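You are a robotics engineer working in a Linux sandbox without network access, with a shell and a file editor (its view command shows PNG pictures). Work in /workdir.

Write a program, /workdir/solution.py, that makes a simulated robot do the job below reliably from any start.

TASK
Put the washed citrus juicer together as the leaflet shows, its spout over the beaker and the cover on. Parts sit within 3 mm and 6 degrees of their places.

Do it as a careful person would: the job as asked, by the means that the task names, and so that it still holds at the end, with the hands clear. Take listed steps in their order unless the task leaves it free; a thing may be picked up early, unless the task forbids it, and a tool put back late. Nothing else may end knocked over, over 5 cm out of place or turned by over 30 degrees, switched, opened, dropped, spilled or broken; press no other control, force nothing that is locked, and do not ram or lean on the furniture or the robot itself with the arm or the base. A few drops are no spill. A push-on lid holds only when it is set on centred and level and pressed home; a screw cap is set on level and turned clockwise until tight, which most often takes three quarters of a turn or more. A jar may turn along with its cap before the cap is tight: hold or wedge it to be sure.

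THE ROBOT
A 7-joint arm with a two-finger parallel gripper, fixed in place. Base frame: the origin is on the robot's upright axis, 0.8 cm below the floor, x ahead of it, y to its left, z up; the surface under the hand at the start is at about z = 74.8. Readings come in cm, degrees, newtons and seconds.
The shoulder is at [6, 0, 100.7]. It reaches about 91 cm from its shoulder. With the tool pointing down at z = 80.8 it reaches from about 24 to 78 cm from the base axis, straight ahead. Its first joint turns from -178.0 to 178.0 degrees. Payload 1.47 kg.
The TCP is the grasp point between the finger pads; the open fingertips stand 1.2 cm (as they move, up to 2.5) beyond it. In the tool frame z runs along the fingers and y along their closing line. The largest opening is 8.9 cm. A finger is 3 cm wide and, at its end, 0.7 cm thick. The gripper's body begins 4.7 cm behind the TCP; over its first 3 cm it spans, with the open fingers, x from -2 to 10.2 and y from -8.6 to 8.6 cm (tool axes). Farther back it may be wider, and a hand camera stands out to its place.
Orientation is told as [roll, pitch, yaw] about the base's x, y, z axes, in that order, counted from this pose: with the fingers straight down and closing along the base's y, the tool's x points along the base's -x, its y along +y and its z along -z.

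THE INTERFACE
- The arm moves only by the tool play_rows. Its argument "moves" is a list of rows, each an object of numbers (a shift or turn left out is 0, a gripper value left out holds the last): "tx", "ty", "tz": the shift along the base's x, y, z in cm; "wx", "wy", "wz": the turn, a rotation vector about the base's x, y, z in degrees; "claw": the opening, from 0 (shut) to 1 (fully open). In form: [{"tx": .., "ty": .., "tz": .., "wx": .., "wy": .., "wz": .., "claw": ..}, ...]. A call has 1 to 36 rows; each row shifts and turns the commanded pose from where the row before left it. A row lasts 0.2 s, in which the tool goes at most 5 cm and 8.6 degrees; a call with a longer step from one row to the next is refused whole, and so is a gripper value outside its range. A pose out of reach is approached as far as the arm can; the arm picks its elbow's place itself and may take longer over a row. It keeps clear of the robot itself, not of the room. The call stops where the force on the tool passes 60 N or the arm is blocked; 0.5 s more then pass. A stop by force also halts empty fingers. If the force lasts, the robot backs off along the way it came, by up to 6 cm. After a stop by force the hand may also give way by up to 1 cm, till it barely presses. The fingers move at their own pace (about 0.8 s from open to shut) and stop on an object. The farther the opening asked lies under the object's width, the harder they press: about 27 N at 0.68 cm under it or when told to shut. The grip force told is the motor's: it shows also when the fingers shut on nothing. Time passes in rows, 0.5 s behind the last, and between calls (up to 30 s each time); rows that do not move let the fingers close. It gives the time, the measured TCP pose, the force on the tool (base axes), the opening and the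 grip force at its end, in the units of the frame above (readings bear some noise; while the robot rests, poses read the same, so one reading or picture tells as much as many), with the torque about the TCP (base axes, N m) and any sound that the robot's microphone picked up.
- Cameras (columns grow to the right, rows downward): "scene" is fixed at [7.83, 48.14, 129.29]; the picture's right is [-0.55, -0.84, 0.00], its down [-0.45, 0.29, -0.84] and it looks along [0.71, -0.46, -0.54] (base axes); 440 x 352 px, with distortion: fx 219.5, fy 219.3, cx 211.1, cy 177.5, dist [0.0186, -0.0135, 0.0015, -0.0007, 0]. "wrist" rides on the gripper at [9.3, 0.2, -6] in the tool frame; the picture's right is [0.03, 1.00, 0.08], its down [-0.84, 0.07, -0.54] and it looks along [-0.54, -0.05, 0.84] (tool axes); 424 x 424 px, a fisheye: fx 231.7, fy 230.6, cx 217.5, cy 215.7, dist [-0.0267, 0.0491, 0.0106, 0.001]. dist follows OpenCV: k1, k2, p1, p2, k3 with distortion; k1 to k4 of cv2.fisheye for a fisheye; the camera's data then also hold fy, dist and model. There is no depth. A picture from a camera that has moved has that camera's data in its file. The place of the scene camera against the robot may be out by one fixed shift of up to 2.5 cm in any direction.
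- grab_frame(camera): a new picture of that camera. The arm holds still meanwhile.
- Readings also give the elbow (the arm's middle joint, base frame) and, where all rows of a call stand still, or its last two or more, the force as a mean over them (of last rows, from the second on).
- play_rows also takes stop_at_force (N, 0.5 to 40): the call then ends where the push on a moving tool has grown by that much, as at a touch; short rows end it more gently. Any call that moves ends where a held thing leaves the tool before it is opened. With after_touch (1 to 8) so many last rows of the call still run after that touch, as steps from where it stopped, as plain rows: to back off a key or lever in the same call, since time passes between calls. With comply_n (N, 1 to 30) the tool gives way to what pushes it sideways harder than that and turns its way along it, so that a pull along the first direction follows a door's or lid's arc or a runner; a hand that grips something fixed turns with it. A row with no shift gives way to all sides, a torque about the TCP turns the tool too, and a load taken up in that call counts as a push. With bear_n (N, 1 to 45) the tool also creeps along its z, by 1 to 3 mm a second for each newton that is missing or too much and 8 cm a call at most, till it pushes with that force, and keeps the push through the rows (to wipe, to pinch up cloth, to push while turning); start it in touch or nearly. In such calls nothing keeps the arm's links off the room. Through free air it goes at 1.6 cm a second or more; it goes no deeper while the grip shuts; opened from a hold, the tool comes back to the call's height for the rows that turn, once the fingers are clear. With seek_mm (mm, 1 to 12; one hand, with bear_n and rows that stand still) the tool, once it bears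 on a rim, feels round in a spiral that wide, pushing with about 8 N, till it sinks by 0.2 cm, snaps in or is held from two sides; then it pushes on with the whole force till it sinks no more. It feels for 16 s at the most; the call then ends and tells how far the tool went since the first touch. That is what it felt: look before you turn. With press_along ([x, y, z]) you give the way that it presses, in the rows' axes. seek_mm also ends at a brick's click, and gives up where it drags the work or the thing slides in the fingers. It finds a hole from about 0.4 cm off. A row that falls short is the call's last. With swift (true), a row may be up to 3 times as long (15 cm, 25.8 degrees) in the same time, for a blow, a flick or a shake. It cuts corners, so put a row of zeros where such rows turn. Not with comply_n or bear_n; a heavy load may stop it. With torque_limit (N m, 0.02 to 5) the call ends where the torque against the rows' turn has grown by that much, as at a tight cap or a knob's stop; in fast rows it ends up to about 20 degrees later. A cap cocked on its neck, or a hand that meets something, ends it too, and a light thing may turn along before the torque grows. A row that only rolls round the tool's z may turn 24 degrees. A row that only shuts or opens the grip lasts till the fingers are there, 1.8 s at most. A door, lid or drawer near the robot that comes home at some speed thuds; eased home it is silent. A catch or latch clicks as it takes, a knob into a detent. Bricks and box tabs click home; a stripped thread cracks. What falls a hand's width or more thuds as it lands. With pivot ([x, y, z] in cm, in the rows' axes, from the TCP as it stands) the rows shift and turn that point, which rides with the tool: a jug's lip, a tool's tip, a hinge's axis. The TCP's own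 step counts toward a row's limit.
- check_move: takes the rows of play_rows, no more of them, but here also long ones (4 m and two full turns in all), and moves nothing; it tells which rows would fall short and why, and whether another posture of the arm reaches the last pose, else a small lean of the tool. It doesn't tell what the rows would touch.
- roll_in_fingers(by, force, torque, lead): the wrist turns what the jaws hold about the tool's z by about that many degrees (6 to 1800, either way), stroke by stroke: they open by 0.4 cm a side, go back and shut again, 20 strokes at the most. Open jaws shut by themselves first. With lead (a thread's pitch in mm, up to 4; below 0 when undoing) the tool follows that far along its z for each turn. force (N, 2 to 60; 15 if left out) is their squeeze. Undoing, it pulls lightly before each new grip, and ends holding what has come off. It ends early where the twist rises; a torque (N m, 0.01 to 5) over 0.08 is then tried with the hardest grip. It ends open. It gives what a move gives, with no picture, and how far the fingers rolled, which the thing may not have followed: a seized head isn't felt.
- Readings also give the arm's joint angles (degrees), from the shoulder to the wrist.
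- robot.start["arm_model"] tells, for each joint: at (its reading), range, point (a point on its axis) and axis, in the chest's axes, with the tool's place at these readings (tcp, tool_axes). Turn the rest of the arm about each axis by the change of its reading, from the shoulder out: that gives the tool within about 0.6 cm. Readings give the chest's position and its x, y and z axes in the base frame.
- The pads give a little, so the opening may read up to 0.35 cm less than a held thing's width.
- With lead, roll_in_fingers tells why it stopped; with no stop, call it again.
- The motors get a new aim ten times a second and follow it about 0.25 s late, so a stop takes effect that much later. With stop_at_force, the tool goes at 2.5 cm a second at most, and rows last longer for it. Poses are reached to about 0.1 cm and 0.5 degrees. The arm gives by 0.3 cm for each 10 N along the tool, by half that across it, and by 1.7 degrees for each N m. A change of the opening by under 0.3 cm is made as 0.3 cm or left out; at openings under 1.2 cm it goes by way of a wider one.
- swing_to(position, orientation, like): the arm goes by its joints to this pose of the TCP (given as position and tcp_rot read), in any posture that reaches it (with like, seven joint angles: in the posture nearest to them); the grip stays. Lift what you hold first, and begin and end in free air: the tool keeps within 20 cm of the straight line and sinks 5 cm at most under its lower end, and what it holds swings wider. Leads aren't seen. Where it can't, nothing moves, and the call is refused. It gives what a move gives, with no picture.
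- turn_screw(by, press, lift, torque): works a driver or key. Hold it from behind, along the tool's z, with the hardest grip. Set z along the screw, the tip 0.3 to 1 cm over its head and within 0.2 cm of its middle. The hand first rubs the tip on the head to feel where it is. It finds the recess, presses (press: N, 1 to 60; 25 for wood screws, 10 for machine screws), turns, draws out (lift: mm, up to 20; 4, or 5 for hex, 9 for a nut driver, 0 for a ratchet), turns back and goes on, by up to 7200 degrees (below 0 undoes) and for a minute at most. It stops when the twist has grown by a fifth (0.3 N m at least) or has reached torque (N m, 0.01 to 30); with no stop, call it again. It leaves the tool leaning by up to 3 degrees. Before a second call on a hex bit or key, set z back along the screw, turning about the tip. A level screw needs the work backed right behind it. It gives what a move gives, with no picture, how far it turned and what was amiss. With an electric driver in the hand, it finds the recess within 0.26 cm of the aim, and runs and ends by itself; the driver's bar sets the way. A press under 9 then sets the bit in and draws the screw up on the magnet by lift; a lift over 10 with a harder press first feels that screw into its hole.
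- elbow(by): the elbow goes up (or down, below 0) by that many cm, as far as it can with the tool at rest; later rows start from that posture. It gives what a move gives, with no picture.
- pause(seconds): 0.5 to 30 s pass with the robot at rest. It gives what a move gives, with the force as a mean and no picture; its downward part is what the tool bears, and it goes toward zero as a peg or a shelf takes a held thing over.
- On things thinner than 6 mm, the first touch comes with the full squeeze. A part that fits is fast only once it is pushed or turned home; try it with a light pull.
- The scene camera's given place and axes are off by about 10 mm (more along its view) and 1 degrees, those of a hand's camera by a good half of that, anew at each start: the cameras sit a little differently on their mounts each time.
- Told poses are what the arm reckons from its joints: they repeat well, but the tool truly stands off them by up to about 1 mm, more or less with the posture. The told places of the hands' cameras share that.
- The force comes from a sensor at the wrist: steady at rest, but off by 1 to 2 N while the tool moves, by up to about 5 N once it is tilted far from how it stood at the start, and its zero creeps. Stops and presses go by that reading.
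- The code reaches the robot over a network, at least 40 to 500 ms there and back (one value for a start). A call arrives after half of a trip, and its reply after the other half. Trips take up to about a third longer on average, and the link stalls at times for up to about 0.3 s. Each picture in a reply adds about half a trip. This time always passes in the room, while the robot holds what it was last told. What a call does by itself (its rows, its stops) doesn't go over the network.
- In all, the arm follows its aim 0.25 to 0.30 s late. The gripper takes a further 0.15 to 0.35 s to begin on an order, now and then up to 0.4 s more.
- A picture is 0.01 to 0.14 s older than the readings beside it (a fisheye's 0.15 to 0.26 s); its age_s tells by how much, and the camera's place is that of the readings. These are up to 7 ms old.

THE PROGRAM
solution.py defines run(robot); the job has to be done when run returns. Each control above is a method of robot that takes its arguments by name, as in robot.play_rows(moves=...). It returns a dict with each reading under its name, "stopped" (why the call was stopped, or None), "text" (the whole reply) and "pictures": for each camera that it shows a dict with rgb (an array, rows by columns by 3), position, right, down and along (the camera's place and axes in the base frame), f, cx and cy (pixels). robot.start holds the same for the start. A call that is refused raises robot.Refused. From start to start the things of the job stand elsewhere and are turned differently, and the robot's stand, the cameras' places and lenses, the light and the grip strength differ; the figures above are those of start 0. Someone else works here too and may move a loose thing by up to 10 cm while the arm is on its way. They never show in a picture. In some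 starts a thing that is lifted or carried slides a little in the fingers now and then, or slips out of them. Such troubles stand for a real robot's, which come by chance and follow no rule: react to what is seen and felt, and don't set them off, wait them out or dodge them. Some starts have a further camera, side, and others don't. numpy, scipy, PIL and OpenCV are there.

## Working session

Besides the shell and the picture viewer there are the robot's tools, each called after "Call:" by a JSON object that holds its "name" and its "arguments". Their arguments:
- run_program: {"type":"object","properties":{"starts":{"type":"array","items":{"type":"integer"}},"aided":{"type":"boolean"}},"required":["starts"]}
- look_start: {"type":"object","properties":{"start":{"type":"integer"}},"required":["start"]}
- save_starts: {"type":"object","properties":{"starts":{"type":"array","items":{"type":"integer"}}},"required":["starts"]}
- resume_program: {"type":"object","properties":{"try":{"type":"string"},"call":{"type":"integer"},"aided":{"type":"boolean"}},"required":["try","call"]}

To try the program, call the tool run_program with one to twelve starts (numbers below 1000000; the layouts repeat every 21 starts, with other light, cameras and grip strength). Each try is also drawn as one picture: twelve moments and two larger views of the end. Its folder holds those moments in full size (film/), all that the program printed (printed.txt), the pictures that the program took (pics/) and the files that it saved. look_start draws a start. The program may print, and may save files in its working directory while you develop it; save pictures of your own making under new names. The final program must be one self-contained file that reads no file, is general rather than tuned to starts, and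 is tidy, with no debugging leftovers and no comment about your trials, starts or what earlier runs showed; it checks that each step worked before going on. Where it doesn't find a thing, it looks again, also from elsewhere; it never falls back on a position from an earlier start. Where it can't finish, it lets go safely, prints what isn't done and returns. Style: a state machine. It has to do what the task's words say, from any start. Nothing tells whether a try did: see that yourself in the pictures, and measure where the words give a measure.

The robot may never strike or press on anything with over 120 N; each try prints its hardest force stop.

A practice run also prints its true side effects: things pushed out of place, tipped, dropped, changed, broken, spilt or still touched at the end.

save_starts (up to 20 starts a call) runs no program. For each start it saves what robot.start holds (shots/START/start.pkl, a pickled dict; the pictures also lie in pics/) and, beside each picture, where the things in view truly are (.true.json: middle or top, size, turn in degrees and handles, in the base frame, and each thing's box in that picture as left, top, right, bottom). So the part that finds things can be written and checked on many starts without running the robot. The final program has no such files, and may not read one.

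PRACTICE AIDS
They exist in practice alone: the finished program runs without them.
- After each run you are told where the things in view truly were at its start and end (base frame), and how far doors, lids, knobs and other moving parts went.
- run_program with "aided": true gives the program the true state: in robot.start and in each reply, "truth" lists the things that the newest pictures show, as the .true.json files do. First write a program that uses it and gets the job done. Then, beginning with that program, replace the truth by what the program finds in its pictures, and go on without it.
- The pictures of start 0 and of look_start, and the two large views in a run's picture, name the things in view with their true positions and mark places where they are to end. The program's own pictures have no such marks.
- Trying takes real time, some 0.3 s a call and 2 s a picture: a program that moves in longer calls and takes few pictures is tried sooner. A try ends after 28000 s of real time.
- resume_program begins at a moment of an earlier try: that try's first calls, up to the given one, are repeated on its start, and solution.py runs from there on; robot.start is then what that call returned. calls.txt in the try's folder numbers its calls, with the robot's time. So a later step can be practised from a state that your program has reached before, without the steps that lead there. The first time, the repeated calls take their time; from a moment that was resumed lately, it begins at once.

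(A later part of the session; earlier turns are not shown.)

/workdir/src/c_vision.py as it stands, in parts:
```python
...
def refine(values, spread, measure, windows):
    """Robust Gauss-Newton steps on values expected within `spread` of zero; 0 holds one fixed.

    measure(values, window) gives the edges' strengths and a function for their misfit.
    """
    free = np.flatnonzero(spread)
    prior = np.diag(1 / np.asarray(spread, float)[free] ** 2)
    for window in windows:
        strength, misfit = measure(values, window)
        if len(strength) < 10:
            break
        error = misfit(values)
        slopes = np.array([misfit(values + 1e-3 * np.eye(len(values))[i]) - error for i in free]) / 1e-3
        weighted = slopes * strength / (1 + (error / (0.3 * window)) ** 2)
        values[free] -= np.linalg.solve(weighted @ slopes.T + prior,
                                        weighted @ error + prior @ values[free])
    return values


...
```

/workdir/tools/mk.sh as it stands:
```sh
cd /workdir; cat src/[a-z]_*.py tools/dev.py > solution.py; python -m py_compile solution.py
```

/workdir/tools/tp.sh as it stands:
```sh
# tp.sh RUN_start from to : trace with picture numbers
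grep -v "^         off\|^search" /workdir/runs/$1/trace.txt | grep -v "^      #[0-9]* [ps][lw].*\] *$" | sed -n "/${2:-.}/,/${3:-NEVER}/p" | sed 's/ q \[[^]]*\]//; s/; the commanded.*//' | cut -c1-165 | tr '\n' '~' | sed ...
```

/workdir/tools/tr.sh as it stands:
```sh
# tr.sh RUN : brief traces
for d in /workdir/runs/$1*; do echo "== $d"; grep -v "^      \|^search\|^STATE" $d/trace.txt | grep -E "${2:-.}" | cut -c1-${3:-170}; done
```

```bash
cd /workdir && sed -i 's/        if len(strength) < 10:/        if len(strength) < 10 or not len(free):/' src/c_vision.py && sh tools/mk.sh && sh tools/tr.sh 023 "^(placed|gap|TROUBLE|moved|plan)" 200
```

```text
== /workdir/runs/023_start0
plan drip pan 13.2 tilt 0 width 0.2 2.2
gap drip pan 0.65 [0. 0. 0.] False | err [-0.   -0.35  0.61] tool [0.33 0.09] yaw -0.4 tilt 0/4 | TRUE rel [ -0.02 -11.07   0.8 ] yaw 0.0
gap drip pan -0.02 [0. 0. 0.] True | err [-0.07  0.45 -0.18] tool [-0.45 -0.04] yaw -3.1 tilt 4/0 | TRUE rel [ -0.12 -11.05   0.8 ] yaw 1.0
placed drip pan 1 0.77 [ 0.09 -0.11] 0.7 99 | err [ 0.12 -0.   -0.02] tool [ 0.03 -0.12] yaw 0.6 tilt 0/0 | TRUE rel [ -0.05 -11.17   0.8 ] yaw 0.0
plan drip grid 8.1 tilt 0 width 7.0 8.9
gap drip grid 1.39 [0. 0. 0.] False | err [-0.14 -0.03  0.04] tool [0.14 0.  ] yaw 0.1 tilt 0/0 | TRUE rel [  0.04 -10.78   2.5 ] yaw 0.0
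gap drip grid 0.06 [0. 0. 0.] True | err [-0.17 -0.05  0.11] tool [ 0.17 -0.01] yaw -0.4 tilt 0/0 | TRUE rel [ -0.12 -11.05   1.1 ] yaw 0.0
placed drip grid 1 0.95 [-0.17 -0.07] -0.1 226 | err [-0.03 -0.04  0.06] tool [ 0.04 -0.04] yaw -0.1 tilt 0/0 | TRUE rel [ -0.12 -11.05   1.1 ] yaw 0.0
plan juice beaker 3.5 tilt 0 width 5.2 7.2
gap juice beaker -0.05 [0. 0. 0.] False | err [-0.   -0.03  0.02] tool [-0.    0.03] yaw 0.0 tilt 0/0 | TRUE rel [  0.1  -10.99   2.1 ] yaw -161.0
placed juice beaker 1 0.76 [-0.02  0.  ] 0.0 0 | err [-0.   -0.01 -0.03] tool [-0.    0.01] yaw 0.0 tilt 0/0 | TRUE rel [  0.1  -10.99   2.2 ] yaw -161.0
plan drive shaft 3.1 tilt 0 width 0.9 2.9
gap drive shaft 0.09 [0. 0. 0.] False | err [ 0.06 -0.    0.09] tool [0.06 0.02] yaw -0.1 tilt 0/0 | TRUE rel [-0.03  0.02  9.9 ] yaw 0.0
placed drive shaft 1 0.73 [-0.01 -0.03] 0.0 0 | err [-0.01  0.01 -0.  ] tool [-0.01 -0.01] yaw 0.1 tilt 0/0 | TRUE rel [-0.03  0.02  9.9 ] yaw 0.0
plan juice bowl 3.4 tilt 0 width 0.3 2.3
gap juice bowl 0.0 [0. 0. 0.] False | err [-0.03 -0.05  0.01] tool [0.   0.06] yaw -0.9 tilt 0/0 | TRUE rel [-0.08  0.09  9.9 ] yaw 1.0
placed juice bowl 1 0.71 [0.   0.04] 1.0 11 | err [ 0.01 -0.05  0.02] tool [0.03 0.04] yaw -0.2 tilt 0/0 | TRUE rel [-0.08  0.09  9.9 ] yaw 1.0
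plan pulp strainer 6.2 tilt 0 width 0.3 2.3
gap pulp strainer 0.13 [0. 0. 0.] False | err [0.04 0.01 0.07] tool [0.04 0.  ] yaw 0.0 tilt 0/0 | TRUE rel [-0.03  0.02 14.2 ] yaw -68.0
placed pulp strainer 1 0.61 [-0.09  0.04] 0.0 0 | err [-0.01  0.06  0.01] tool [ 0.01 -0.06] yaw 0.0 tilt 0/0 | TRUE rel [-0.03  0.02 11.3 ] yaw -68.0
plan small reamer 5.6 tilt 0 width 3.6 5.6
== /workdir/runs/023_start3
plan drip pan 11.9 tilt 0 width 8.1 8.9
gap drip pan 0.71 [0. 0. 0.] False | err [ 0.07 -0.19  0.18] tool [ 0.04 -0.2 ] yaw -0.4 tilt 0/0 | TRUE rel [  0.03 -11.07   1.23] yaw 1.0
gap drip pan 0.09 [0. 0. 0.] True | err [ 0.15 -0.15  0.15] tool [-0.05 -0.2 ] yaw 0.1 tilt 0/0 | TRUE rel [ -0.02 -11.15   0.66] yaw 0.0
placed drip pan 1 0.48 [ 0.04 -0.04] 0.5 64 | err [ 0.16 -0.16  0.08] tool [-0.06 -0.22] yaw 1.0 tilt 0/0 | TRUE rel [ -0.02 -11.15   0.66] yaw 0.0
placed drip pan 2 0.59 [ 0.04 -0.04] -0.1 156 | err [ 0.16 -0.16  0.08] tool [-0.04  0.22] yaw 0.4 tilt 0/0 | TRUE rel [ -0.02 -11.15   0.66] yaw 0.0
plan drip grid 7.4 tilt 0 width 7.3 8.9
gap drip grid 1.42 [0. 0. 0.] False | err [ 0.04 -0.06  0.09] tool [-0.   -0.07] yaw -0.5 tilt 0/0 | TRUE rel [  0.11 -11.12   2.37] yaw 1.0
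gap drip grid -0.02 [0. 0. 0.] True | err [ 0.12 -0.01  0.04] tool [-0.1  -0.07] yaw 0.3 tilt 0/0 | TRUE rel [ -0.15 -11.18   1.04] yaw 0.0
placed drip grid 1 0.95 [-0.29 -0.06] 0.1 238 | err [0.12 0.02 0.08] tool [-0.11 -0.05] yaw 0.3 tilt 0/0 | TRUE rel [ -0.15 -11.18   1.04] yaw 0.0
plan juice beaker 3.0 tilt 0 width 5.5 7.5
TROUBLE take the juice beaker is not where it was
plan juice beaker 3.0 tilt 0 width 5.5 7.5
gap juice beaker 0.02 [0. 0. 0.] False | err [ 0.02 -0.01  0.06] tool [0.02 0.01] yaw 0.0 tilt 0/0 | TRUE rel [  0.16 -11.04   2.09] yaw 1.0
placed juice beaker 1 0.83 [ 0.02 -0.02] 0.0 0 | err [0.01 0.02 0.05] tool [ 0.01 -0.02] yaw 0.0 tilt 0/0 | TRUE rel [  0.16 -11.04   2.09] yaw 1.0
plan drive shaft 3.0 tilt 0 width 1.0 3.0
gap drive shaft 0.03 [0. 0. 0.] False | err [ 0.02 -0.03  0.02] tool [0.   0.03] yaw -0.1 tilt 0/0 | TRUE rel [0.08 0.08 9.87] yaw 0.0
placed drive shaft 1 0.58 [-0. -0.] 0.0 0 | err [ 0.13  0.02 -0.  ] tool [0.12 0.05] yaw 0.1 tilt 0/0 | TRUE rel [ 0.04 -0.    9.87] yaw 0.0
plan juice bowl 3.3 tilt 0 width 0.3 2.3
gap juice bowl 0.02 [0. 0. 0.] False | err [ 0.09 -0.06  0.03] tool [0.02 0.1 ] yaw 0.3 tilt 0/0 | TRUE rel [0.02 0.04 9.87] yaw 0.0
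placed juice bowl 1 0.6 [-0.02  0.03] 0.0 0 | err [ 0.12 -0.02  0.02] tool [0.07 0.1 ] yaw 0.1 tilt 0/0 | TRUE rel [0.02 0.04 9.87] yaw 0.0
plan pulp strainer 6.2 tilt 0 width 0.3 2.3
gap pulp strainer -0.05 [0. 0. 0.] False | err [ 0.02 -0.06  0.12] tool [0.02 0.06] yaw 0.0 tilt 0/0 | TRUE rel [-0.05  0.04 13.95] yaw -75.0
placed pulp strainer 1 0.66 [-0.01  0.03] 0.0 0 | err [ 0.06 -0.05 -0.01] tool [0.06 0.06] yaw 0.0 tilt 0/0 | TRUE rel [-0.08  0.17 11.29] yaw -73.0
plan small reamer 5.9 tilt 0 width 3.7 5.7
== /workdir/runs/023_start7
plan drip pan 9.5 tilt 0 width 7.6 8.9
gap drip pan -0.02 [0. 0. 0.] False | err [ 0.1  -0.11 -0.01] tool [ 0.14 -0.04] yaw 0.5 tilt 0/0 | TRUE rel [ -0.02 -11.21   0.71] yaw -1.0
placed drip pan 1 0.67 [ 0.06 -0.14] -0.1 88 | err [ 0.07 -0.01  0.02] tool [ 0.04 -0.06] yaw 0.6 tilt 0/0 | TRUE rel [ -0.02 -11.21   0.71] yaw -1.0
plan drip grid 8.1 tilt 0 width 6.9 8.9
gap drip grid 0.03 [0. 0. 0.] False | err [ 0.07 -0.07  0.01] tool [ 0.1  -0.03] yaw -0.4 tilt 0/0 | TRUE rel [ -0.02 -11.21   1.11] yaw 0.0
placed drip grid 1 0.94 [0.02 0.04] -0.0 231 | err [ 0.09  0.03 -0.01] tool [ 0.02 -0.09] yaw -0.4 tilt 0/0 | TRUE rel [ -0.02 -11.21   1.11] yaw 0.0
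plan juice beaker 3.9 tilt 10 width 5.1 7.1
gap juice beaker 0.07 [0. 0. 0.] False | err [0.06 0.   0.06] tool [ 0.06 -0.03] yaw 0.0 tilt 0/0 | TRUE rel [ -0.07 -11.3    2.12] yaw -170.0
placed juice beaker 1 0.8 [-0.09  0.05] 0.0 0 | err [ 0.02  0.02 -0.  ] tool [ 0.01 -0.03] yaw 0.0 tilt 0/0 | TRUE rel [ -0.02 -11.21   2.12] yaw -169.0
plan drive shaft 3.1 tilt 0 width 0.9 2.9
gap drive shaft 0.06 [0. 0. 0.] False | err [0.13 0.04 0.03] tool [ 0.12 -0.04] yaw 1.7 tilt 0/0 | TRUE rel [-0.04 -0.01  9.89] yaw -2.0
placed drive shaft 1 0.71 [ 0.01 -0.03] 0.0 0 | err [ 0.05  0.04 -0.03] tool [ 0.05 -0.04] yaw 1.6 tilt 0/0 | TRUE rel [-0.04 -0.01  9.89] yaw -2.0
plan juice bowl 3.2 tilt 0 width 0.3 2.3
gap juice bowl -0.07 [0. 0. 0.] False | err [ 0.05 -0.01 -0.09] tool [ 0.06 -0.  ] yaw -1.1 tilt 0/0 | TRUE rel [0.02 0.01 9.89] yaw 1.0
placed juice bowl 1 0.63 [ 0.01 -0.04] 0.3 26 | err [ 0.07 -0.04 -0.01] tool [0.08 0.02] yaw -0.9 tilt 0/0 | TRUE rel [0.02 0.01 9.89] yaw 1.0
plan pulp strainer 6.2 tilt 0 width 0.3 2.3
gap pulp strainer 0.09 [0. 0. 0.] False | err [-0.04  0.03 -0.02] tool [-0.05 -0.01] yaw 0.0 tilt 0/0 | TRUE rel [ 0.04 -0.06 14.23] yaw -67.0
placed pulp strainer 1 0.59 [0.05 0.07] 0.0 0 | err [ 0.1   0.03 -0.03] tool [ 0.08 -0.05] yaw 0.0 tilt 0/0 | TRUE rel [ 0.09  0.03 11.3 ] yaw -66.0
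plan small reamer 5.8 tilt 0 width 3.5 5.5
```

Call:
{"name": "run_program", "arguments": {"starts": [0,1,2,4,5,6], "aided": true}}

```text
start 0: the program ran to its end; ended at 507 s after 323 calls; force stops 0; side effects: none; picture: runs/024_start0/film.png
truly, at the start (base frame, cm): juicer motor middle [47.5, 5.2, 80.4], turned -77.0 degrees; drip pan middle [52.6, 46.3, 76.0], turned -17.0 degrees; drip grid middle [50.5, 33.9, 76.5], turned -163.0 degrees; juice beaker middle [70.9, -13.4, 78.1], turned -11.0 degrees; drive shaft middle [55.8, -14.0, 78.6], turned 106.0 degrees; juice bowl middle [71.1, -26.3, 77.6], turned 171.0 degrees; pulp strainer middle [57.8, -26.8, 76.1], turned 172.0 degrees; small reamer middle [60.0, -15.5, 76.9], turned 142.0 degrees; large reamer middle [60.0, 27.5, 77.6], turned 30.0 degrees; dust cover middle [65.8, 40.3, 79.2], turned -61.0 degrees
truly, at the end (base frame, cm): juicer motor middle [47.5, 5.2, 80.4], turned -77.0 degrees; drip pan middle [40.9, 3.7, 76.4], turned -78.0 degrees; drip grid middle [40.9, 3.7, 77.3], turned 102.0 degrees; juice beaker middle [41.0, 3.5, 79.9], turned 122.0 degrees; juice bowl middle [49.9, 5.8, 87.1], turned -77.0 degrees; pulp strainer middle [51.8, 6.3, 87.0], turned -145.0 degrees; large reamer middle [51.7, 6.1, 92.0], turned 104.0 degrees; dust cover middle [51.8, 6.3, 92.8], turned -78.0 degrees
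approach: things are not as they seemed
The juicer is put together.

start 1: the program ran to its end; ended at 636 s after 324 calls; force stops 0; side effects: none; picture: runs/024_start1/film.png
truly, at the start (base frame, cm): juicer motor middle [56.6, -2.2, 78.8], turned -76.0 degrees; drip pan middle [48.1, 19.0, 74.5], turned -46.0 degrees; drip grid middle [45.3, 30.9, 74.9], turned -174.0 degrees; juice beaker middle [56.8, 16.0, 76.5], turned -93.0 degrees; drive shaft middle [46.1, -28.9, 77.0], turned 133.0 degrees; juice bowl middle [63.5, 27.8, 76.1], turned -156.0 degrees; pulp strainer middle [51.0, -41.8, 74.5], turned -97.0 degrees; small reamer middle [54.4, -29.4, 75.3], turned -124.0 degrees; large reamer middle [64.5, -29.2, 76.1], turned 130.0 degrees; dust cover middle [66.1, -43.8, 77.6], turned -91.0 degrees; parts tray middle [56.5, 24.0, 73.9], turned -85.0 degrees
truly, at the end (base frame, cm): juicer motor middle [56.6, -2.2, 78.8], turned -76.0 degrees; drip pan middle [50.0, -3.8, 74.8], turned -166.0 degrees; drip grid middle [50.1, -3.7, 75.7], turned 104.0 degrees; juice beaker middle [50.2, -4.1, 78.3], turned -108.0 degrees; juice bowl middle [58.9, -1.5, 85.6], turned -76.0 degrees; pulp strainer middle [60.8, -1.0, 85.5], turned -51.0 degrees; large reamer middle [60.8, -1.2, 90.5], turned 105.0 degrees; dust cover middle [60.7, -1.0, 91.3], turned -46.0 degrees; parts tray middle [56.5, 24.0, 73.9], turned -85.0 degrees; teal t-shirt middle [88.5, 11.0, 77.6], its own corners (two of the hem, then the upper outer ends) [[79.1, 10.3, 73.7], [89.6, 12.8, 73.4], [80.2, -1.7, 74.4], [81.7, 17.1, 73.3]], the middle of its top edge [99.6, 7.5, 73.7], 12% lying open
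take: the drip grid is not where it was
The juicer is put together.

start 2: the program ran to its end; ended at 968 s after 494 calls; force stops 0; side effects: none; picture: runs/024_start2/film.png
truly, at the start (base frame, cm): juicer motor middle [63.1, -7.8, 80.4], turned 76.0 degrees; drip pan middle [57.9, 28.0, 75.8], turned 118.0 degrees; drip grid middle [56.4, 14.6, 76.3], turned 32.0 degrees; juice beaker middle [63.2, -31.6, 78.0], turned 125.0 degrees; drive shaft middle [50.6, -30.7, 78.4], turned -61.0 degrees; juice bowl middle [65.4, -44.7, 77.5], turned 60.0 degrees; pulp strainer middle [50.2, -46.3, 75.8], turned -172.0 degrees; small reamer middle [55.4, -32.7, 76.7], turned 127.0 degrees; large reamer middle [65.3, 14.9, 77.5], turned -58.0 degrees; dust cover middle [71.8, 24.5, 79.1], turned -137.0 degrees
truly, at the end (base frame, cm): juicer motor middle [63.1, -7.8, 80.4], turned 76.0 degrees; drip pan middle [70.1, -9.5, 76.2], turned 166.0 degrees; drip grid middle [70.1, -9.5, 77.1], turned 76.0 degrees; juice beaker middle [70.1, -9.7, 79.8], turned 171.0 degrees; juice bowl middle [60.7, -7.0, 87.4], turned 75.0 degrees; pulp strainer middle [58.8, -6.5, 87.3], turned -152.0 degrees; large reamer middle [58.8, -6.6, 92.5], turned 76.0 degrees; dust cover middle [58.7, -6.6, 93.4], turned -61.0 degrees
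fit_in: the drip pan does not go home
fit_in: the drip pan does not go home
fit_in: the drip pan does not go home
take: the juice beaker is not where it was
The juicer is put together.

start 4: the program ran to its end; ended at 480 s after 306 calls; force stops 0; side effects: none; picture: runs/024_start4/film.png
truly, at the start (base frame, cm): juicer motor middle [55.0, 5.8, 79.2], turned -143.0 degrees; drip pan middle [51.9, 29.5, 74.9], turned 39.0 degrees; drip grid middle [50.7, 39.8, 75.4], turned -51.0 degrees; juice beaker middle [62.1, 24.0, 77.0], turned 16.0 degrees; drive shaft middle [51.1, -20.2, 77.5], turned -136.0 degrees; juice bowl middle [69.0, -32.8, 76.5], turned -102.0 degrees; pulp strainer middle [54.3, -38.5, 75.0], turned -31.0 degrees; small reamer middle [59.2, -21.4, 75.8], turned 150.0 degrees; large reamer middle [69.4, -22.5, 76.5], turned -15.0 degrees; dust cover middle [65.0, 38.8, 78.1], turned 111.0 degrees
truly, at the end (base frame, cm): juicer motor middle [55.0, 5.8, 79.2], turned -143.0 degrees; drip pan middle [50.9, 11.4, 75.3], turned -143.0 degrees; drip grid middle [50.9, 11.3, 76.1], turned 37.0 degrees; juice beaker middle [51.1, 11.3, 78.7], turned -67.0 degrees; juice bowl middle [56.5, 4.0, 85.9], turned -142.0 degrees; pulp strainer middle [57.6, 2.4, 85.9], turned 2.0 degrees; large reamer middle [57.7, 2.4, 90.8], turned 37.0 degrees; dust cover middle [57.6, 2.5, 91.6], turned 149.0 degrees
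The juicer is put together.

start 5: the program ran to its end; ended at 465 s after 299 calls; force stops 0; side effects: none; picture: runs/024_start5/film.png
truly, at the start (base frame, cm): juicer motor middle [52.7, 5.7, 79.0], turned 174.0 degrees; drip pan middle [54.7, 43.1, 74.7], turned -21.0 degrees; drip grid middle [54.7, 30.5, 75.1], turned 166.0 degrees; juice beaker middle [62.8, 28.9, 76.7], turned 128.0 degrees; drive shaft middle [51.8, -13.6, 77.2], turned -85.0 degrees; juice bowl middle [72.4, -26.8, 76.3], turned 32.0 degrees; pulp strainer middle [55.4, -30.4, 74.7], turned -176.0 degrees; small reamer middle [58.8, -16.8, 75.5], turned -27.0 degrees; large reamer middle [69.6, -15.3, 76.3], turned 168.0 degrees; dust cover middle [67.9, 41.8, 77.8], turned 159.0 degrees; parts tray middle [64.5, -23.2, 74.1], turned -89.0 degrees
truly, at the end (base frame, cm): juicer motor middle [52.7, 5.7, 79.0], turned 174.0 degrees; drip pan middle [53.4, 12.4, 75.0], turned -96.0 degrees; drip grid middle [53.5, 12.3, 75.9], turned 174.0 degrees; juice beaker middle [53.4, 12.4, 78.5], turned 152.0 degrees; juice bowl middle [52.4, 3.4, 85.7], turned 175.0 degrees; pulp strainer middle [52.2, 1.5, 85.6], turned -150.0 degrees; large reamer middle [52.1, 1.4, 90.6], turned -140.0 degrees; dust cover middle [52.1, 1.5, 91.4], turned 123.0 degrees; parts tray middle [64.5, -23.2, 74.1], turned -89.0 degrees
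The juicer is put together.

start 6: the program ran to its end; ended at 746 s after 349 calls; force stops 0; side effects: none; picture: runs/024_start6/film.png
truly, at the start (base frame, cm): juicer motor middle [54.9, 1.4, 80.0], turned 45.0 degrees; drip pan middle [58.6, 26.6, 75.6], turned -117.0 degrees; drip grid middle [60.3, 38.1, 76.1], turned 64.0 degrees; juice beaker middle [67.7, 24.4, 77.7], turned -37.0 degrees; drive shaft middle [52.1, -21.9, 78.2], turned 27.0 degrees; juice bowl middle [74.2, 36.4, 77.2], turned 108.0 degrees; pulp strainer middle [53.5, -33.8, 75.6], turned -64.0 degrees; small reamer middle [60.1, -19.2, 76.5], turned -166.0 degrees; large reamer middle [66.0, -20.1, 77.2], turned 95.0 degrees; dust cover middle [67.8, -34.0, 78.8], turned -31.0 degrees; parts tray middle [68.5, 31.3, 75.0], turned -103.0 degrees
truly, at the end (base frame, cm): juicer motor middle [54.8, 1.4, 80.0], turned 45.0 degrees; drip pan middle [59.9, -3.6, 75.9], turned -135.0 degrees; drip grid middle [60.0, -3.6, 76.8], turned 44.0 degrees; juice beaker middle [59.8, -3.6, 79.5], turned -83.0 degrees; juice bowl middle [53.0, 3.3, 87.0], turned 43.0 degrees; pulp strainer middle [51.7, 4.8, 86.8], turned -45.0 degrees; large reamer middle [51.7, 4.7, 92.0], turned -1.0 degrees; dust cover middle [51.7, 4.8, 92.8], turned -76.0 degrees
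take: the juice bowl is not turned as it seemed
approach: things are not as they seemed
take: the juice bowl is not turned as it seemed
approach: things are not as they seemed
The juicer is put together.
```

```bash
cd /workdir && ls runs/024_start0; tail -5 runs/024_start0/printed.txt | cut -c1-300; sh tools/tr.sh 024 "^(placed|TROUBLE|moved)" 200 | sed 's/| err.*| TRUE/|/'
```

```text
calls.txt
film
film.png
log.pkl
pics
printed.txt
solution.py
trace.txt
approach: things are not as they seemed
The juicer is put together.
== /workdir/runs/024_start0
moved large reamer 0.33 | err [-0.05 -0.16  0.07] tool [0.   0.16] yaw -12.0 tilt 0/0
TROUBLE approach things are not as they seemed
placed drip pan 1 0.73 [ 0.08 -0.16] 0.6 96 | rel [  0.07 -11.09   0.8 ] yaw 0.0
placed drip grid 1 0.95 [-0.21 -0.01] -0.3 226 | rel [ -0.02 -11.07   1.1 ] yaw -1.0
placed juice beaker 1 0.8 [ 0.05 -0.02] 0.0 0 | rel [  0.19 -11.02   2.2 ] yaw -161.0
placed drive shaft 1 0.76 [ 0.03 -0.04] 0.0 0 | rel [ 0.07 -0.01  9.9 ] yaw 0.0
placed juice bowl 1 0.71 [0.02 0.08] 0.6 12 | rel [0.05 0.07 9.9 ] yaw 0.0
placed pulp strainer 1 0.69 [0.03 0.04] 0.0 0 | rel [-0.1   0.14 11.3 ] yaw -68.0
placed small reamer 1 0.66 [-0.03  0.03] -2.0 9 | rel [ 0.07 -0.01 14.8 ] yaw 1.0
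placed large reamer 1 0.78 [-0.03 -0.05] 0.9 35 | rel [ 0.07 -0.01 14.8 ] yaw 1.0
placed dust cover 1 0.54 [-0.07  0.07] 0.0 0 | rel [-0.1   0.14 14.  ] yaw -1.0
== /workdir/runs/024_start1
placed drip pan 1 0.67 [0.17 0.01] -0.6 96 | rel [  0.08 -11.02   0.8 ] yaw 0.0
TROUBLE take the drip grid is not where it was
placed drip grid 1 0.95 [-0.29  0.12] 0.0 243 | rel [ -0.12 -10.97   1.2 ] yaw 0.0
placed juice beaker 1 0.83 [0.1  0.02] 0.0 0 | rel [  0.3  -10.97   2.2 ] yaw -32.0
placed drive shaft 1 0.75 [ 0.01 -0.01] 0.0 0 | rel [-0.05  0.04  9.9 ] yaw 1.0
placed juice bowl 1 0.68 [-0.04 -0.  ] 0.0 6 | rel [-0.22  0.05  9.9 ] yaw 0.0
placed pulp strainer 1 0.66 [ 0.04 -0.05] 0.0 0 | rel [-0.15  0.07 11.3 ] yaw 25.0
placed small reamer 1 0.75 [ 0.09 -0.02] -1.3 12 | rel [-0.05  0.04 14.8 ] yaw 0.0
placed large reamer 1 0.79 [-0.01 -0.08] 0.4 48 | rel [ 0.05  0.02 14.8 ] yaw 1.0
placed dust cover 1 0.74 [-0.02  0.05] 0.0 0 | rel [-0.17 -0.03 14.1 ] yaw 30.0
== /workdir/runs/024_start2
TROUBLE fit_in the drip pan does not go home
TROUBLE fit_in the drip pan does not go home
TROUBLE fit_in the drip pan does not go home
placed drip pan 1 0.66 [-0.03 -0.1 ] -0.0 91 | rel [  0.04 -11.19   0.77] yaw 0.0
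placed drip grid 1 0.94 [0.05 0.02] -0.0 246 | rel [  0.04 -11.19   1.15] yaw 0.0
TROUBLE take the juice beaker is not where it was
placed juice beaker 1 0.75 [-0.02  0.01] 0.0 0 | rel [ -0.14 -11.24   2.2 ] yaw 95.0
placed drive shaft 1 0.7 [-0.04 -0.04] 0.0 0 | rel [0.   0.04 9.86] yaw -1.0
placed juice bowl 1 0.83 [ 0.06 -0.01] 0.1 14 | rel [ 0.04 -0.01  9.86] yaw -1.0
placed pulp strainer 1 0.6 [0.11 0.  ] 0.0 0 | rel [ 0.12 -0.03 11.29] yaw 133.0
placed small reamer 1 0.75 [-0.05  0.02] -0.4 13 | rel [ 0.1   0.06 14.83] yaw 0.0
placed large reamer 1 0.77 [-0.09 -0.02] -0.3 48 | rel [ 0.12 -0.03 14.74] yaw 0.0
placed dust cover 1 0.65 [0.02 0.03] 0.0 0 | rel [ 0.1   0.06 14.07] yaw -137.0
== /workdir/runs/024_start4
placed drip pan 1 0.41 [0.01 0.07] 0.0 49 | rel [ -0.1  -11.27   0.7 ] yaw 0.0
placed drip pan 2 0.56 [ 0.01 -0.06] 0.0 140 | rel [ -0.1  -11.27   0.7 ] yaw 0.0
placed drip grid 1 0.94 [-0.02 -0.02] 0.2 226 | rel [ -0.04 -11.19   1.1 ] yaw 0.0
placed juice beaker 1 0.87 [-0.05  0.09] 0.0 0 | rel [ -0.2  -11.07   2.11] yaw 76.0
placed drive shaft 1 0.75 [-0.03 -0.04] 0.0 0 | rel [-0.03 -0.    9.84] yaw 1.0
placed juice bowl 1 0.71 [-0.02  0.01] -0.0 22 | rel [-0.09  0.05  9.84] yaw 1.0
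placed pulp strainer 1 0.75 [-0.06  0.04] 0.0 0 | rel [-0.03 -0.   11.25] yaw 145.0
placed small reamer 1 0.77 [-0.01  0.03] -1.1 8 | rel [-0.11  0.06 14.77] yaw 0.0
placed large reamer 1 0.77 [-0.1  -0.09] -0.7 38 | rel [-0.11  0.06 14.77] yaw 0.0
placed dust cover 1 0.6 [-0.02  0.07] 0.0 0 | rel [-0.09 -0.08 13.96] yaw -68.0
== /workdir/runs/024_start5
placed drip pan 1 0.5 [0.02 0.02] -0.5 61 | rel [  0.1  -11.06   0.7 ] yaw 0.0
placed drip grid 1 0.94 [-0.06  0.08] -0.1 236 | rel [ -0.01 -10.97   1.1 ] yaw 0.0
placed juice beaker 1 0.74 [-0.01  0.  ] 0.0 0 | rel [  0.   -11.07   2.11] yaw -22.0
placed drive shaft 1 0.7 [ 0.02 -0.06] 0.0 0 | rel [0.04 0.15 9.84] yaw 1.0
placed juice bowl 1 0.57 [-0.01  0.01] 0.1 12 | rel [0.01 0.05 9.84] yaw 1.0
placed pulp strainer 1 0.69 [0.02 0.13] 0.0 0 | rel [ 0.06 -0.05 11.35] yaw 36.0
placed small reamer 1 0.74 [-0.02  0.01] 0.4 11 | rel [ 0.04  0.15 14.77] yaw 2.0
placed large reamer 1 0.81 [-0.01  0.08] 0.9 40 | rel [ 0.15  0.06 14.67] yaw 1.0
placed dust cover 1 0.68 [-0.17 -0.03] 0.0 0 | rel [ 0.16 -0.04 13.96] yaw -51.0
== /workdir/runs/024_start6
placed drip pan 1 0.74 [-0.09 -0.04] -0.2 112 | rel [ -0.07 -11.12   0.78] yaw 0.0
placed drip grid 1 0.95 [ 0.23 -0.13] -0.1 257 | rel [  0.14 -11.18   1.07] yaw 0.0
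placed juice beaker 1 0.8 [0.01 0.07] 0.0 0 | rel [  0.   -11.18   2.14] yaw -128.0
placed drive shaft 1 0.74 [0.02 0.  ] 0.0 0 | rel [0.07 0.04 9.83] yaw -1.0
TROUBLE take the juice bowl is not turned as it seemed
TROUBLE approach things are not as they seemed
TROUBLE take the juice bowl is not turned as it seemed
TROUBLE approach things are not as they seemed
placed juice bowl 1 0.93 [0.05 0.12] 0.0 0 | rel [0.03 0.16 9.83] yaw -3.0
placed pulp strainer 1 0.64 [0.1  0.12] 0.0 0 | rel [ 0.21  0.18 11.29] yaw -90.0
placed small reamer 1 0.74 [-0.03 -0.  ] -0.1 15 | rel [ 0.07  0.04 14.8 ] yaw 0.0
placed large reamer 1 0.75 [-0.03 -0.02] -0.9 48 | rel [ 0.14  0.11 14.7 ] yaw -1.0
placed dust cover 1 0.64 [0.04 0.03] 0.0 0 | rel [ 0.21  0.18 14.02] yaw -121.0
```

View /workdir/runs/024_start1/film.png

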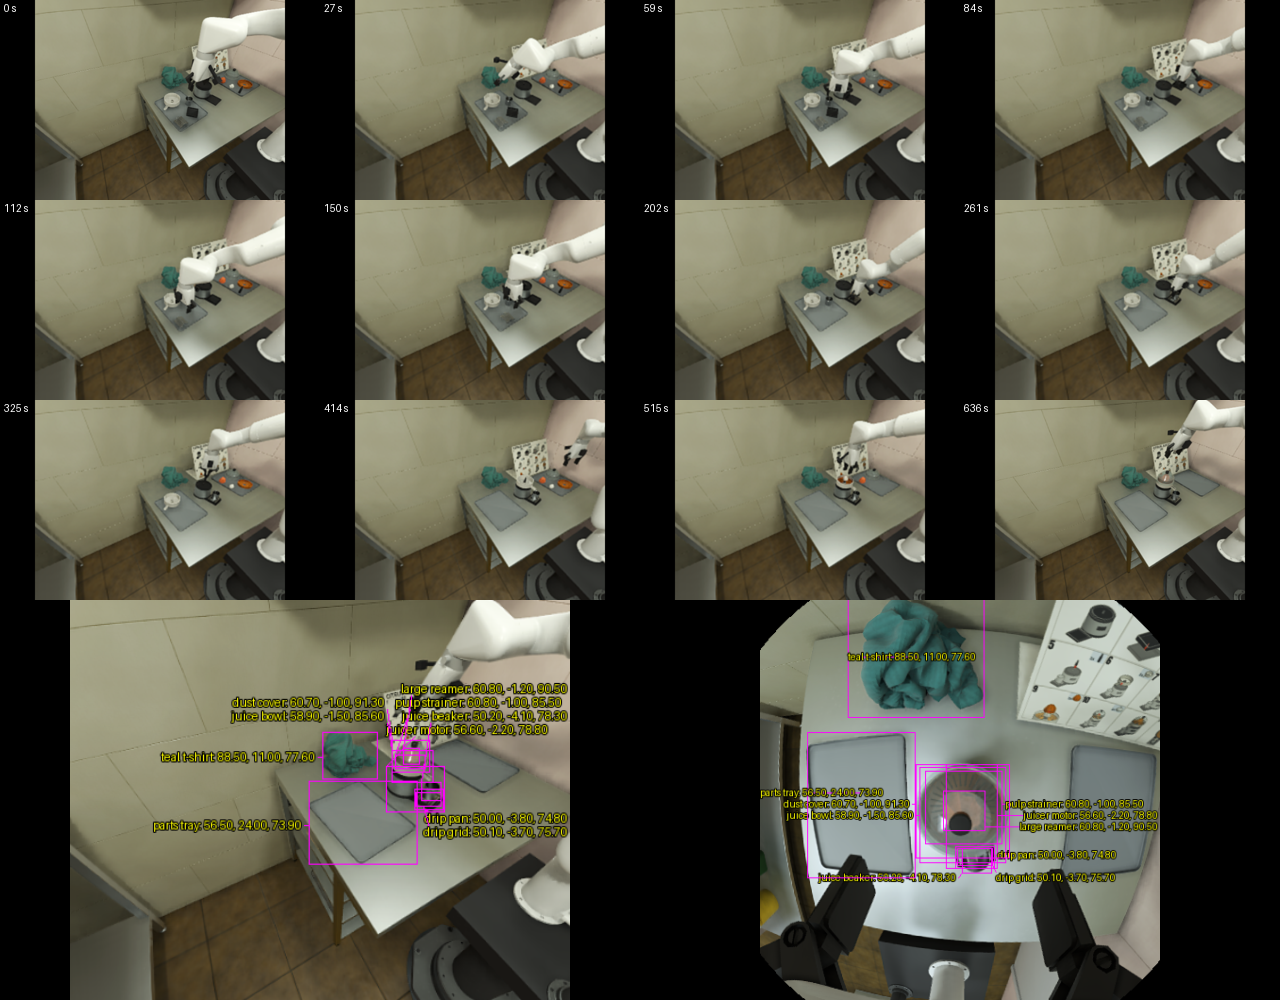

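```bash
cd /workdir && sh tools/tp.sh 024_start2 "STATE approach drip pan" "STATE approach drip grid" | head -48; cat tools/sh.py
```

```text
STATE approach drip pan
plan drip pan 13.2 tilt 10 width 8.0 8.9
[11] track drip pan 0.83 [-0.  0.  0.] | err [ 0.09 -0.04  0.04] tool [0.07 0.08] yaw 0.4 tilt 0/0
STATE take drip pan
[12] track drip pan 0.82 [-0.06 -0.01  0.  ] | err [ 0.03 -0.05  0.04] tool [0.01 0.06] yaw 0.3 tilt 0/0
[13] track drip pan 0.67 [ 0.03 -0.02  0.  ] | err [ 0.07 -0.07  0.04] tool [0.03 0.1 ] yaw 0.0 tilt 0/0
width drip pan 0.06
STATE carry drip pan
[14] load [0.78 0.84 0.85] [ 0.03 -0.02 -0.06] | err [ 0.04 -0.05  0.05] tool [0.01 0.06] yaw 0.2 tilt 0/0
[15] load [0.74 0.73 0.78] [0.   0.03 0.  ] | err [ 0.02 -0.04  0.04] tool [0.04 0.03] yaw -0.6 tilt 0/0
juicer 0.82 [0.05 0.   0.  ] | err [0.05 0.01 0.07] tool [ 0.06 -0.02] yaw -0.4 tilt 0/0
STATE fit_in drip pan
[16] load [0.66 0.68 0.69] [ 0.05 -0.01  0.  ] | err [ 0.05 -0.08  0.06] tool [0.08 0.07] yaw -0.5 tilt 0/0
      #49 play_ t94 [69.97, -9.55, 78.34] [0.0, 9.9, 165.6] F [-0.4, 0.2, 0.7] T [-0.01, 0.02, 0.0] w 8.09 22.1 stopped in row 5: TOUCH
[17] load [0.71 0.71 0.71] [-0.05 -0.    0.  ] | err [ 0.05 -0.09  0.  ] tool [0.07 0.08] yaw -0.5 tilt 0/0
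gap drip pan 0.63 [0. 0. 0.] False | err [ 0.05 -0.09  0.  ] tool [0.07 0.08] yaw -0.5 tilt 0/0 | TRUE rel [  0.02 -11.1    1.34] yaw 0.0
      #52 play_ t112 [70.27, -9.47, 78.43] [0.4, 10.0, 164.8] F [-3.0, 2.0, 4.3] T [-0.03, 0.07, -0.01] w 8.09 22.1  {'the tool went since the first touch': [0.31, 0
      #53 play_ t114 [70.29, -9.51, 78.44] [0.5, 10.0, 164.8] F [-0.5, 0.6, 0.8] T [-0.05, 0.04, -0.01] w 8.09 22.3 stopped in row 3: TOUCH
[18] load [0.69 0.68 0.68] [ 0.02 -0.03  0.  ] | err [ 0.03  0.01 -0.01] tool [ 0.03 -0.02] yaw -0.3 tilt 0/0
gap drip pan 0.71 [0. 0. 0.] True | err [ 0.03  0.01 -0.01] tool [ 0.03 -0.02] yaw -0.3 tilt 0/0 | TRUE rel [  0.02 -11.49   1.44] yaw -1.0
      #57 play_ t118 [70.11, -9.39, 78.39] [-0.1, 10.0, 165.7] F [0.1, 0.1, 0.6] T [-0.01, 0.06, -0.02] w 8.09 22.2 stopped in row 5: TOUCH
[19] load [0.71 0.71 0.71] [0.   0.04 0.  ] | err [0.01 0.   0.04] tool [ 0.02 -0.  ] yaw -0.3 tilt 0/0
gap drip pan 0.67 [0.   0.25 0.  ] False | err [0.01 0.   0.04] tool [ 0.02 -0.  ] yaw -0.3 tilt 0/0 | TRUE rel [  0.16 -11.26   1.34] yaw 0.0
      #60 play_ t137 [69.62, -9.4, 78.3] [0.1, 10.0, 165.4] F [-0.3, 1.0, 2.2] T [0.02, -0.09, 0.01] w 8.09 22.3  {'the tool went since the first touch': [-0.51, -0.
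      #61 play_ t138 [69.59, -9.43, 78.29] [0.1, 10.0, 165.4] F [0.4, 0.6, 1.2] T [-0.11, 0.1, -0.03] w 8.09 22.2 stopped in row 3: TOUCH
[20] load [0.67 0.67 0.67] [-0.02  0.02  0.  ] | err [-0.01 -0.04 -0.05] tool [-0.01  0.04] yaw 0.3 tilt 0/0
gap drip pan 0.58 [0.   0.25 0.  ] True | err [-0.01 -0.04 -0.05] tool [-0.01  0.04] yaw 0.3 tilt 0/0 | TRUE rel [  0.04 -10.8    1.34] yaw -1.0
      #65 play_ t143 [69.79, -9.69, 78.35] [0.1, 10.1, 165.9] F [0.3, 0.5, 0.4] T [-0.07, 0.09, -0.03] w 8.09 21.9 stopped in row 5: TOUCH
[21] load [0.71 0.69 0.67] [ 0.04 -0.03  0.  ] | err [ 0.01 -0.03  0.  ] tool [0.02 0.03] yaw -0.2 tilt 0/0
gap drip pan 0.63 [-0.22 -0.13  0.  ] False | err [ 0.01 -0.03  0.  ] tool [0.02 0.03] yaw -0.2 tilt 0/0 | TRUE rel [ -0.19 -11.05   1.34] yaw 0.0
      #68 play_ t162 [69.92, -10.37, 78.39] [0.1, 9.7, 163.6] F [-0.2, -0.7, 4.0] T [0.03, 0.32, 0.04] w 8.09 22.3  {'the tool went since the first touch': [0.12, -0
      #69 play_ t163 [69.88, -10.32, 78.34] [0.1, 9.6, 163.6] F [0.2, 0.1, 0.7] T [-0.05, 0.12, 0.0] w 8.09 22.5 stopped in row 3: TOUCH
[22] load [0.68 0.66 0.68] [-0.01  0.03  0.  ] | err [ 0.09  0.02 -0.04] tool [ 0.07 -0.04] yaw -0.4 tilt 0/0
gap drip pan 0.69 [-0.22 -0.13  0.  ] True | err [ 0.09  0.02 -0.04] tool [ 0.07 -0.04] yaw -0.4 tilt 0/0 | TRUE rel [ -0.63 -11.26   1.44] yaw -2.0
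      #73 play_ t168 [70.22, -9.66, 78.46] [-0.2, 10.5, 165.3] F [0.1, 0.5, 0.5] T [-0.08, 0.08, -0.03] w 8.09 22.2 stopped in row 4: TOUCH
[23] load [0.7  0.68 0.69] [-0.02 -0.    0.  ] | err [ 0.04 -0.06  0.02] tool [0.05 0.05] yaw 0.3 tilt 1/1
gap drip pan 0.76 [ 0.22 -0.13  0.  ] False | err [ 0.04 -0.06  0.02] tool [0.05 0.05] yaw 0.3 tilt 1/1 | TRUE rel [ -0.   -11.4    1.44] yaw -1.0
      #76 play_ t187 [70.14, -9.16, 78.39] [0.0, 10.3, 167.1] F [0.7, 0.6, 2.2] T [0.03, 0.21, -0.07] w 8.09 21.8  {'the tool went since the first touch': [-0.06, 0.
      #77 play_ t188 [70.1, -9.18, 78.38] [0.0, 10.2, 167.1] F [-0.2, 0.2, 0.6] T [-0.02, 0.07, -0.02] w 8.09 21.4 stopped in row 3: TOUCH
[24] load [0.7  0.71 0.71] [ 0.02 -0.    0.  ] | err [ 0.04 -0.07  0.05] tool [0.07 0.06] yaw 0.0 tilt 0/0
gap drip pan 0.68 [ 0.22 -0.13  0.  ] True | err [ 0.04 -0.07  0.05] tool [0.07 0.06] yaw 0.0 tilt 0/0 | TRUE rel [  0.44 -11.19   1.34] yaw 1.0
TROUBLE fit_in the drip pan does not go home
STATE recover drip pan
[25] load [0.68 0.69 0.72] [-0. -0.  0.] | err [ 0.04 -0.07 -0.05] tool [0.05 0.06] yaw 0.0 tilt 0/0
STATE find_juicer drip pan
[26] [27] [28] refound 0.94 | err [0.01 0.01 0.07] tool [-0.01 -0.  ] yaw -0.2 tilt 0/0
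STATE carry drip pan
[29] load [0.64 0.66 0.73] [0.06 0.06 0.  ] | err [0.12 0.08 0.66] tool [-0.13 -0.06] yaw -0.1 tilt 10/10
"""sh.py RUN_start N ncols idx[:name[:raw]] ..."""
from lib import *
ims=[];L=None;N=int(sys.argv[1]);nc=int(sys.argv[2])
for a in sys.argv[3:]:
    if '_' in a and a[0].isdigit() and ':' not in a: r,s=a.split('_');L=pickle.load(open(f'/workdir/runs/{r}_start{s}/log.pkl','rb'));continue
    p=a.split(':');e=L[int(p[0])];v=mkview(e,e.get('mount',np.zeros(6)));T=known(e)
    c=[t for n,t in T.items() if len(p)>1 and p[1] and p[1] in n]
    ims.append(overlay(v,[] if len(p)>2 else (c or list(T.values())),N/424,list(T.values()),True,p[0]+' '+e['tag'],g=float(p[2]) if len(p)>2 and p[2] else .7,crop=c[0] if c else None,N=N))
sheet(ims,nc)
```

```bash
cd /workdir && grep "^search juice bowl" runs/024_start6/trace.txt; sh tools/tp.sh 024_start6 "STATE approach juice bowl" "STATE approach pulp" | head -60
```

```text
search juice bowl [0.73 0.16 0.11] | err [-0.03  0.15  0.  ] tool [-0.07 -0.13] yaw -108.0 tilt 0/0
STATE approach juice bowl
plan juice bowl 3.4 tilt 0 width 0.3 2.3
[45] track juice bowl 0.85 [ 0.01 -0.04  0.  ] | err [-0.02  0.11  0.  ] tool [0.09 0.07] yaw 0.8 tilt 0/0
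STATE take juice bowl
[46] track juice bowl 0.75 [ 0.12 -0.03  0.  ] | err [0.1  0.08 0.  ] tool [-0.02  0.13] yaw 139.3 tilt 0/0
TROUBLE take the juice bowl is not turned as it seemed
STATE recover juice bowl
[47] STATE find_part juice bowl
STATE approach juice bowl
plan juice bowl 3.4 tilt 0 width 0.3 2.3
[48] track juice bowl 0.81 [-0.15  0.09  0.  ] | err [-0.04  0.17  0.  ] tool [-0.16 -0.07] yaw 0.6 tilt 0/0
TROUBLE approach things are not as they seemed
STATE recover juice bowl
[49] STATE find_part juice bowl
STATE approach juice bowl
plan juice bowl 3.4 tilt 0 width 0.3 2.3
[50] track juice bowl 0.84 [ 0.03 -0.05  0.  ] | err [-0.01  0.13  0.  ] tool [0.09 0.09] yaw 0.9 tilt 0/0
STATE take juice bowl
[51] track juice bowl 0.78 [ 0.11 -0.02  0.  ] | err [0.1  0.11 0.  ] tool [-0.    0.15] yaw 111.9 tilt 0/0
TROUBLE take the juice bowl is not turned as it seemed
STATE recover juice bowl
[52] STATE find_part juice bowl
STATE approach juice bowl
plan juice bowl 3.4 tilt 0 width 0.3 2.3
[53] track juice bowl 0.8 [-0.17  0.06  0.  ] | err [-0.07  0.17  0.  ] tool [-0.17 -0.06] yaw 0.6 tilt 0/0
TROUBLE approach things are not as they seemed
STATE recover juice bowl
[54] STATE find_part juice bowl
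STATE approach juice bowl
plan juice bowl 3.4 tilt 0 width 0.3 2.3
[55] track juice bowl 0.83 [ 0.07 -0.07  0.  ] | err [0.  0.1 0. ] tool [0.06 0.08] yaw 1.4 tilt 0/0
STATE take juice bowl
[56] track juice bowl 0.92 [0.11 0.01 0.  ] | err [0.11 0.11 0.  ] tool [-0.01  0.16] yaw 1.9 tilt 0/0
[57] track juice bowl 0.91 [0.03 0.   0.  ] | err [0.15 0.11 0.  ] tool [-0.03  0.18] yaw 2.4 tilt 0/0
width juice bowl 0.12
STATE carry juice bowl
[58] load [0.73 0.94 0.95] [ 0.08  0.01 -0.14] | err [ 0.14  0.15 -0.05] tool [-0.01  0.2 ] yaw 2.9 tilt 0/0
[59] load [0.92 0.91 0.92] [ 0.03 -0.05  0.  ] | err [ 0.07 -0.07 -0.05] tool [-0.05  0.09] yaw 2.8 tilt 0/0
STATE fit_in juice bowl
[60] load [0.92 0.92 0.93] [-0.02 -0.02  0.  ] | err [ 0.14 -0.13 -0.03] tool [-0.08  0.17] yaw 2.8 tilt 0/0
juicer 0.75 [ 0.07 -0.06  0.  ] | err [0.03 0.06 0.03] tool [0.07 0.01] yaw -0.2 tilt 0/0
      #221 play_ t479 [45.81, 6.42, 89.7] [0.0, 0.2, -106.7] F [0.8, -0.7, 1.0] T [0.0, 0.07, -0.01] w 0.43 25.9 stopped in row 16: TOUCH
[61] load [0.92 0.92 0.91] [-0.02  0.04  0.  ] | err [ 0.11 -0.09 -0.13] tool [-0.05  0.13] yaw 2.7 tilt 0/0
gap juice bowl -0.17 [0. 0. 0.] False | err [ 0.11 -0.09 -0.13] tool [-0.05  0.13] yaw 2.7 tilt 0/0 | TRUE rel [0.03 0.16 9.83] yaw -3.0
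STATE let_go juice bowl
STATE inspect juice bowl
[62] placed juice bowl 1 0.93 [0.05 0.12] 0.0 0 | err [0.04 0.07 0.04] tool [0.08 0.02] yaw 2.8 tilt 0/0 | TRUE rel [0.03 0.16 9.83] yaw -3.0
STATE find_part pulp strainer
STATE approach pulp strainer
```

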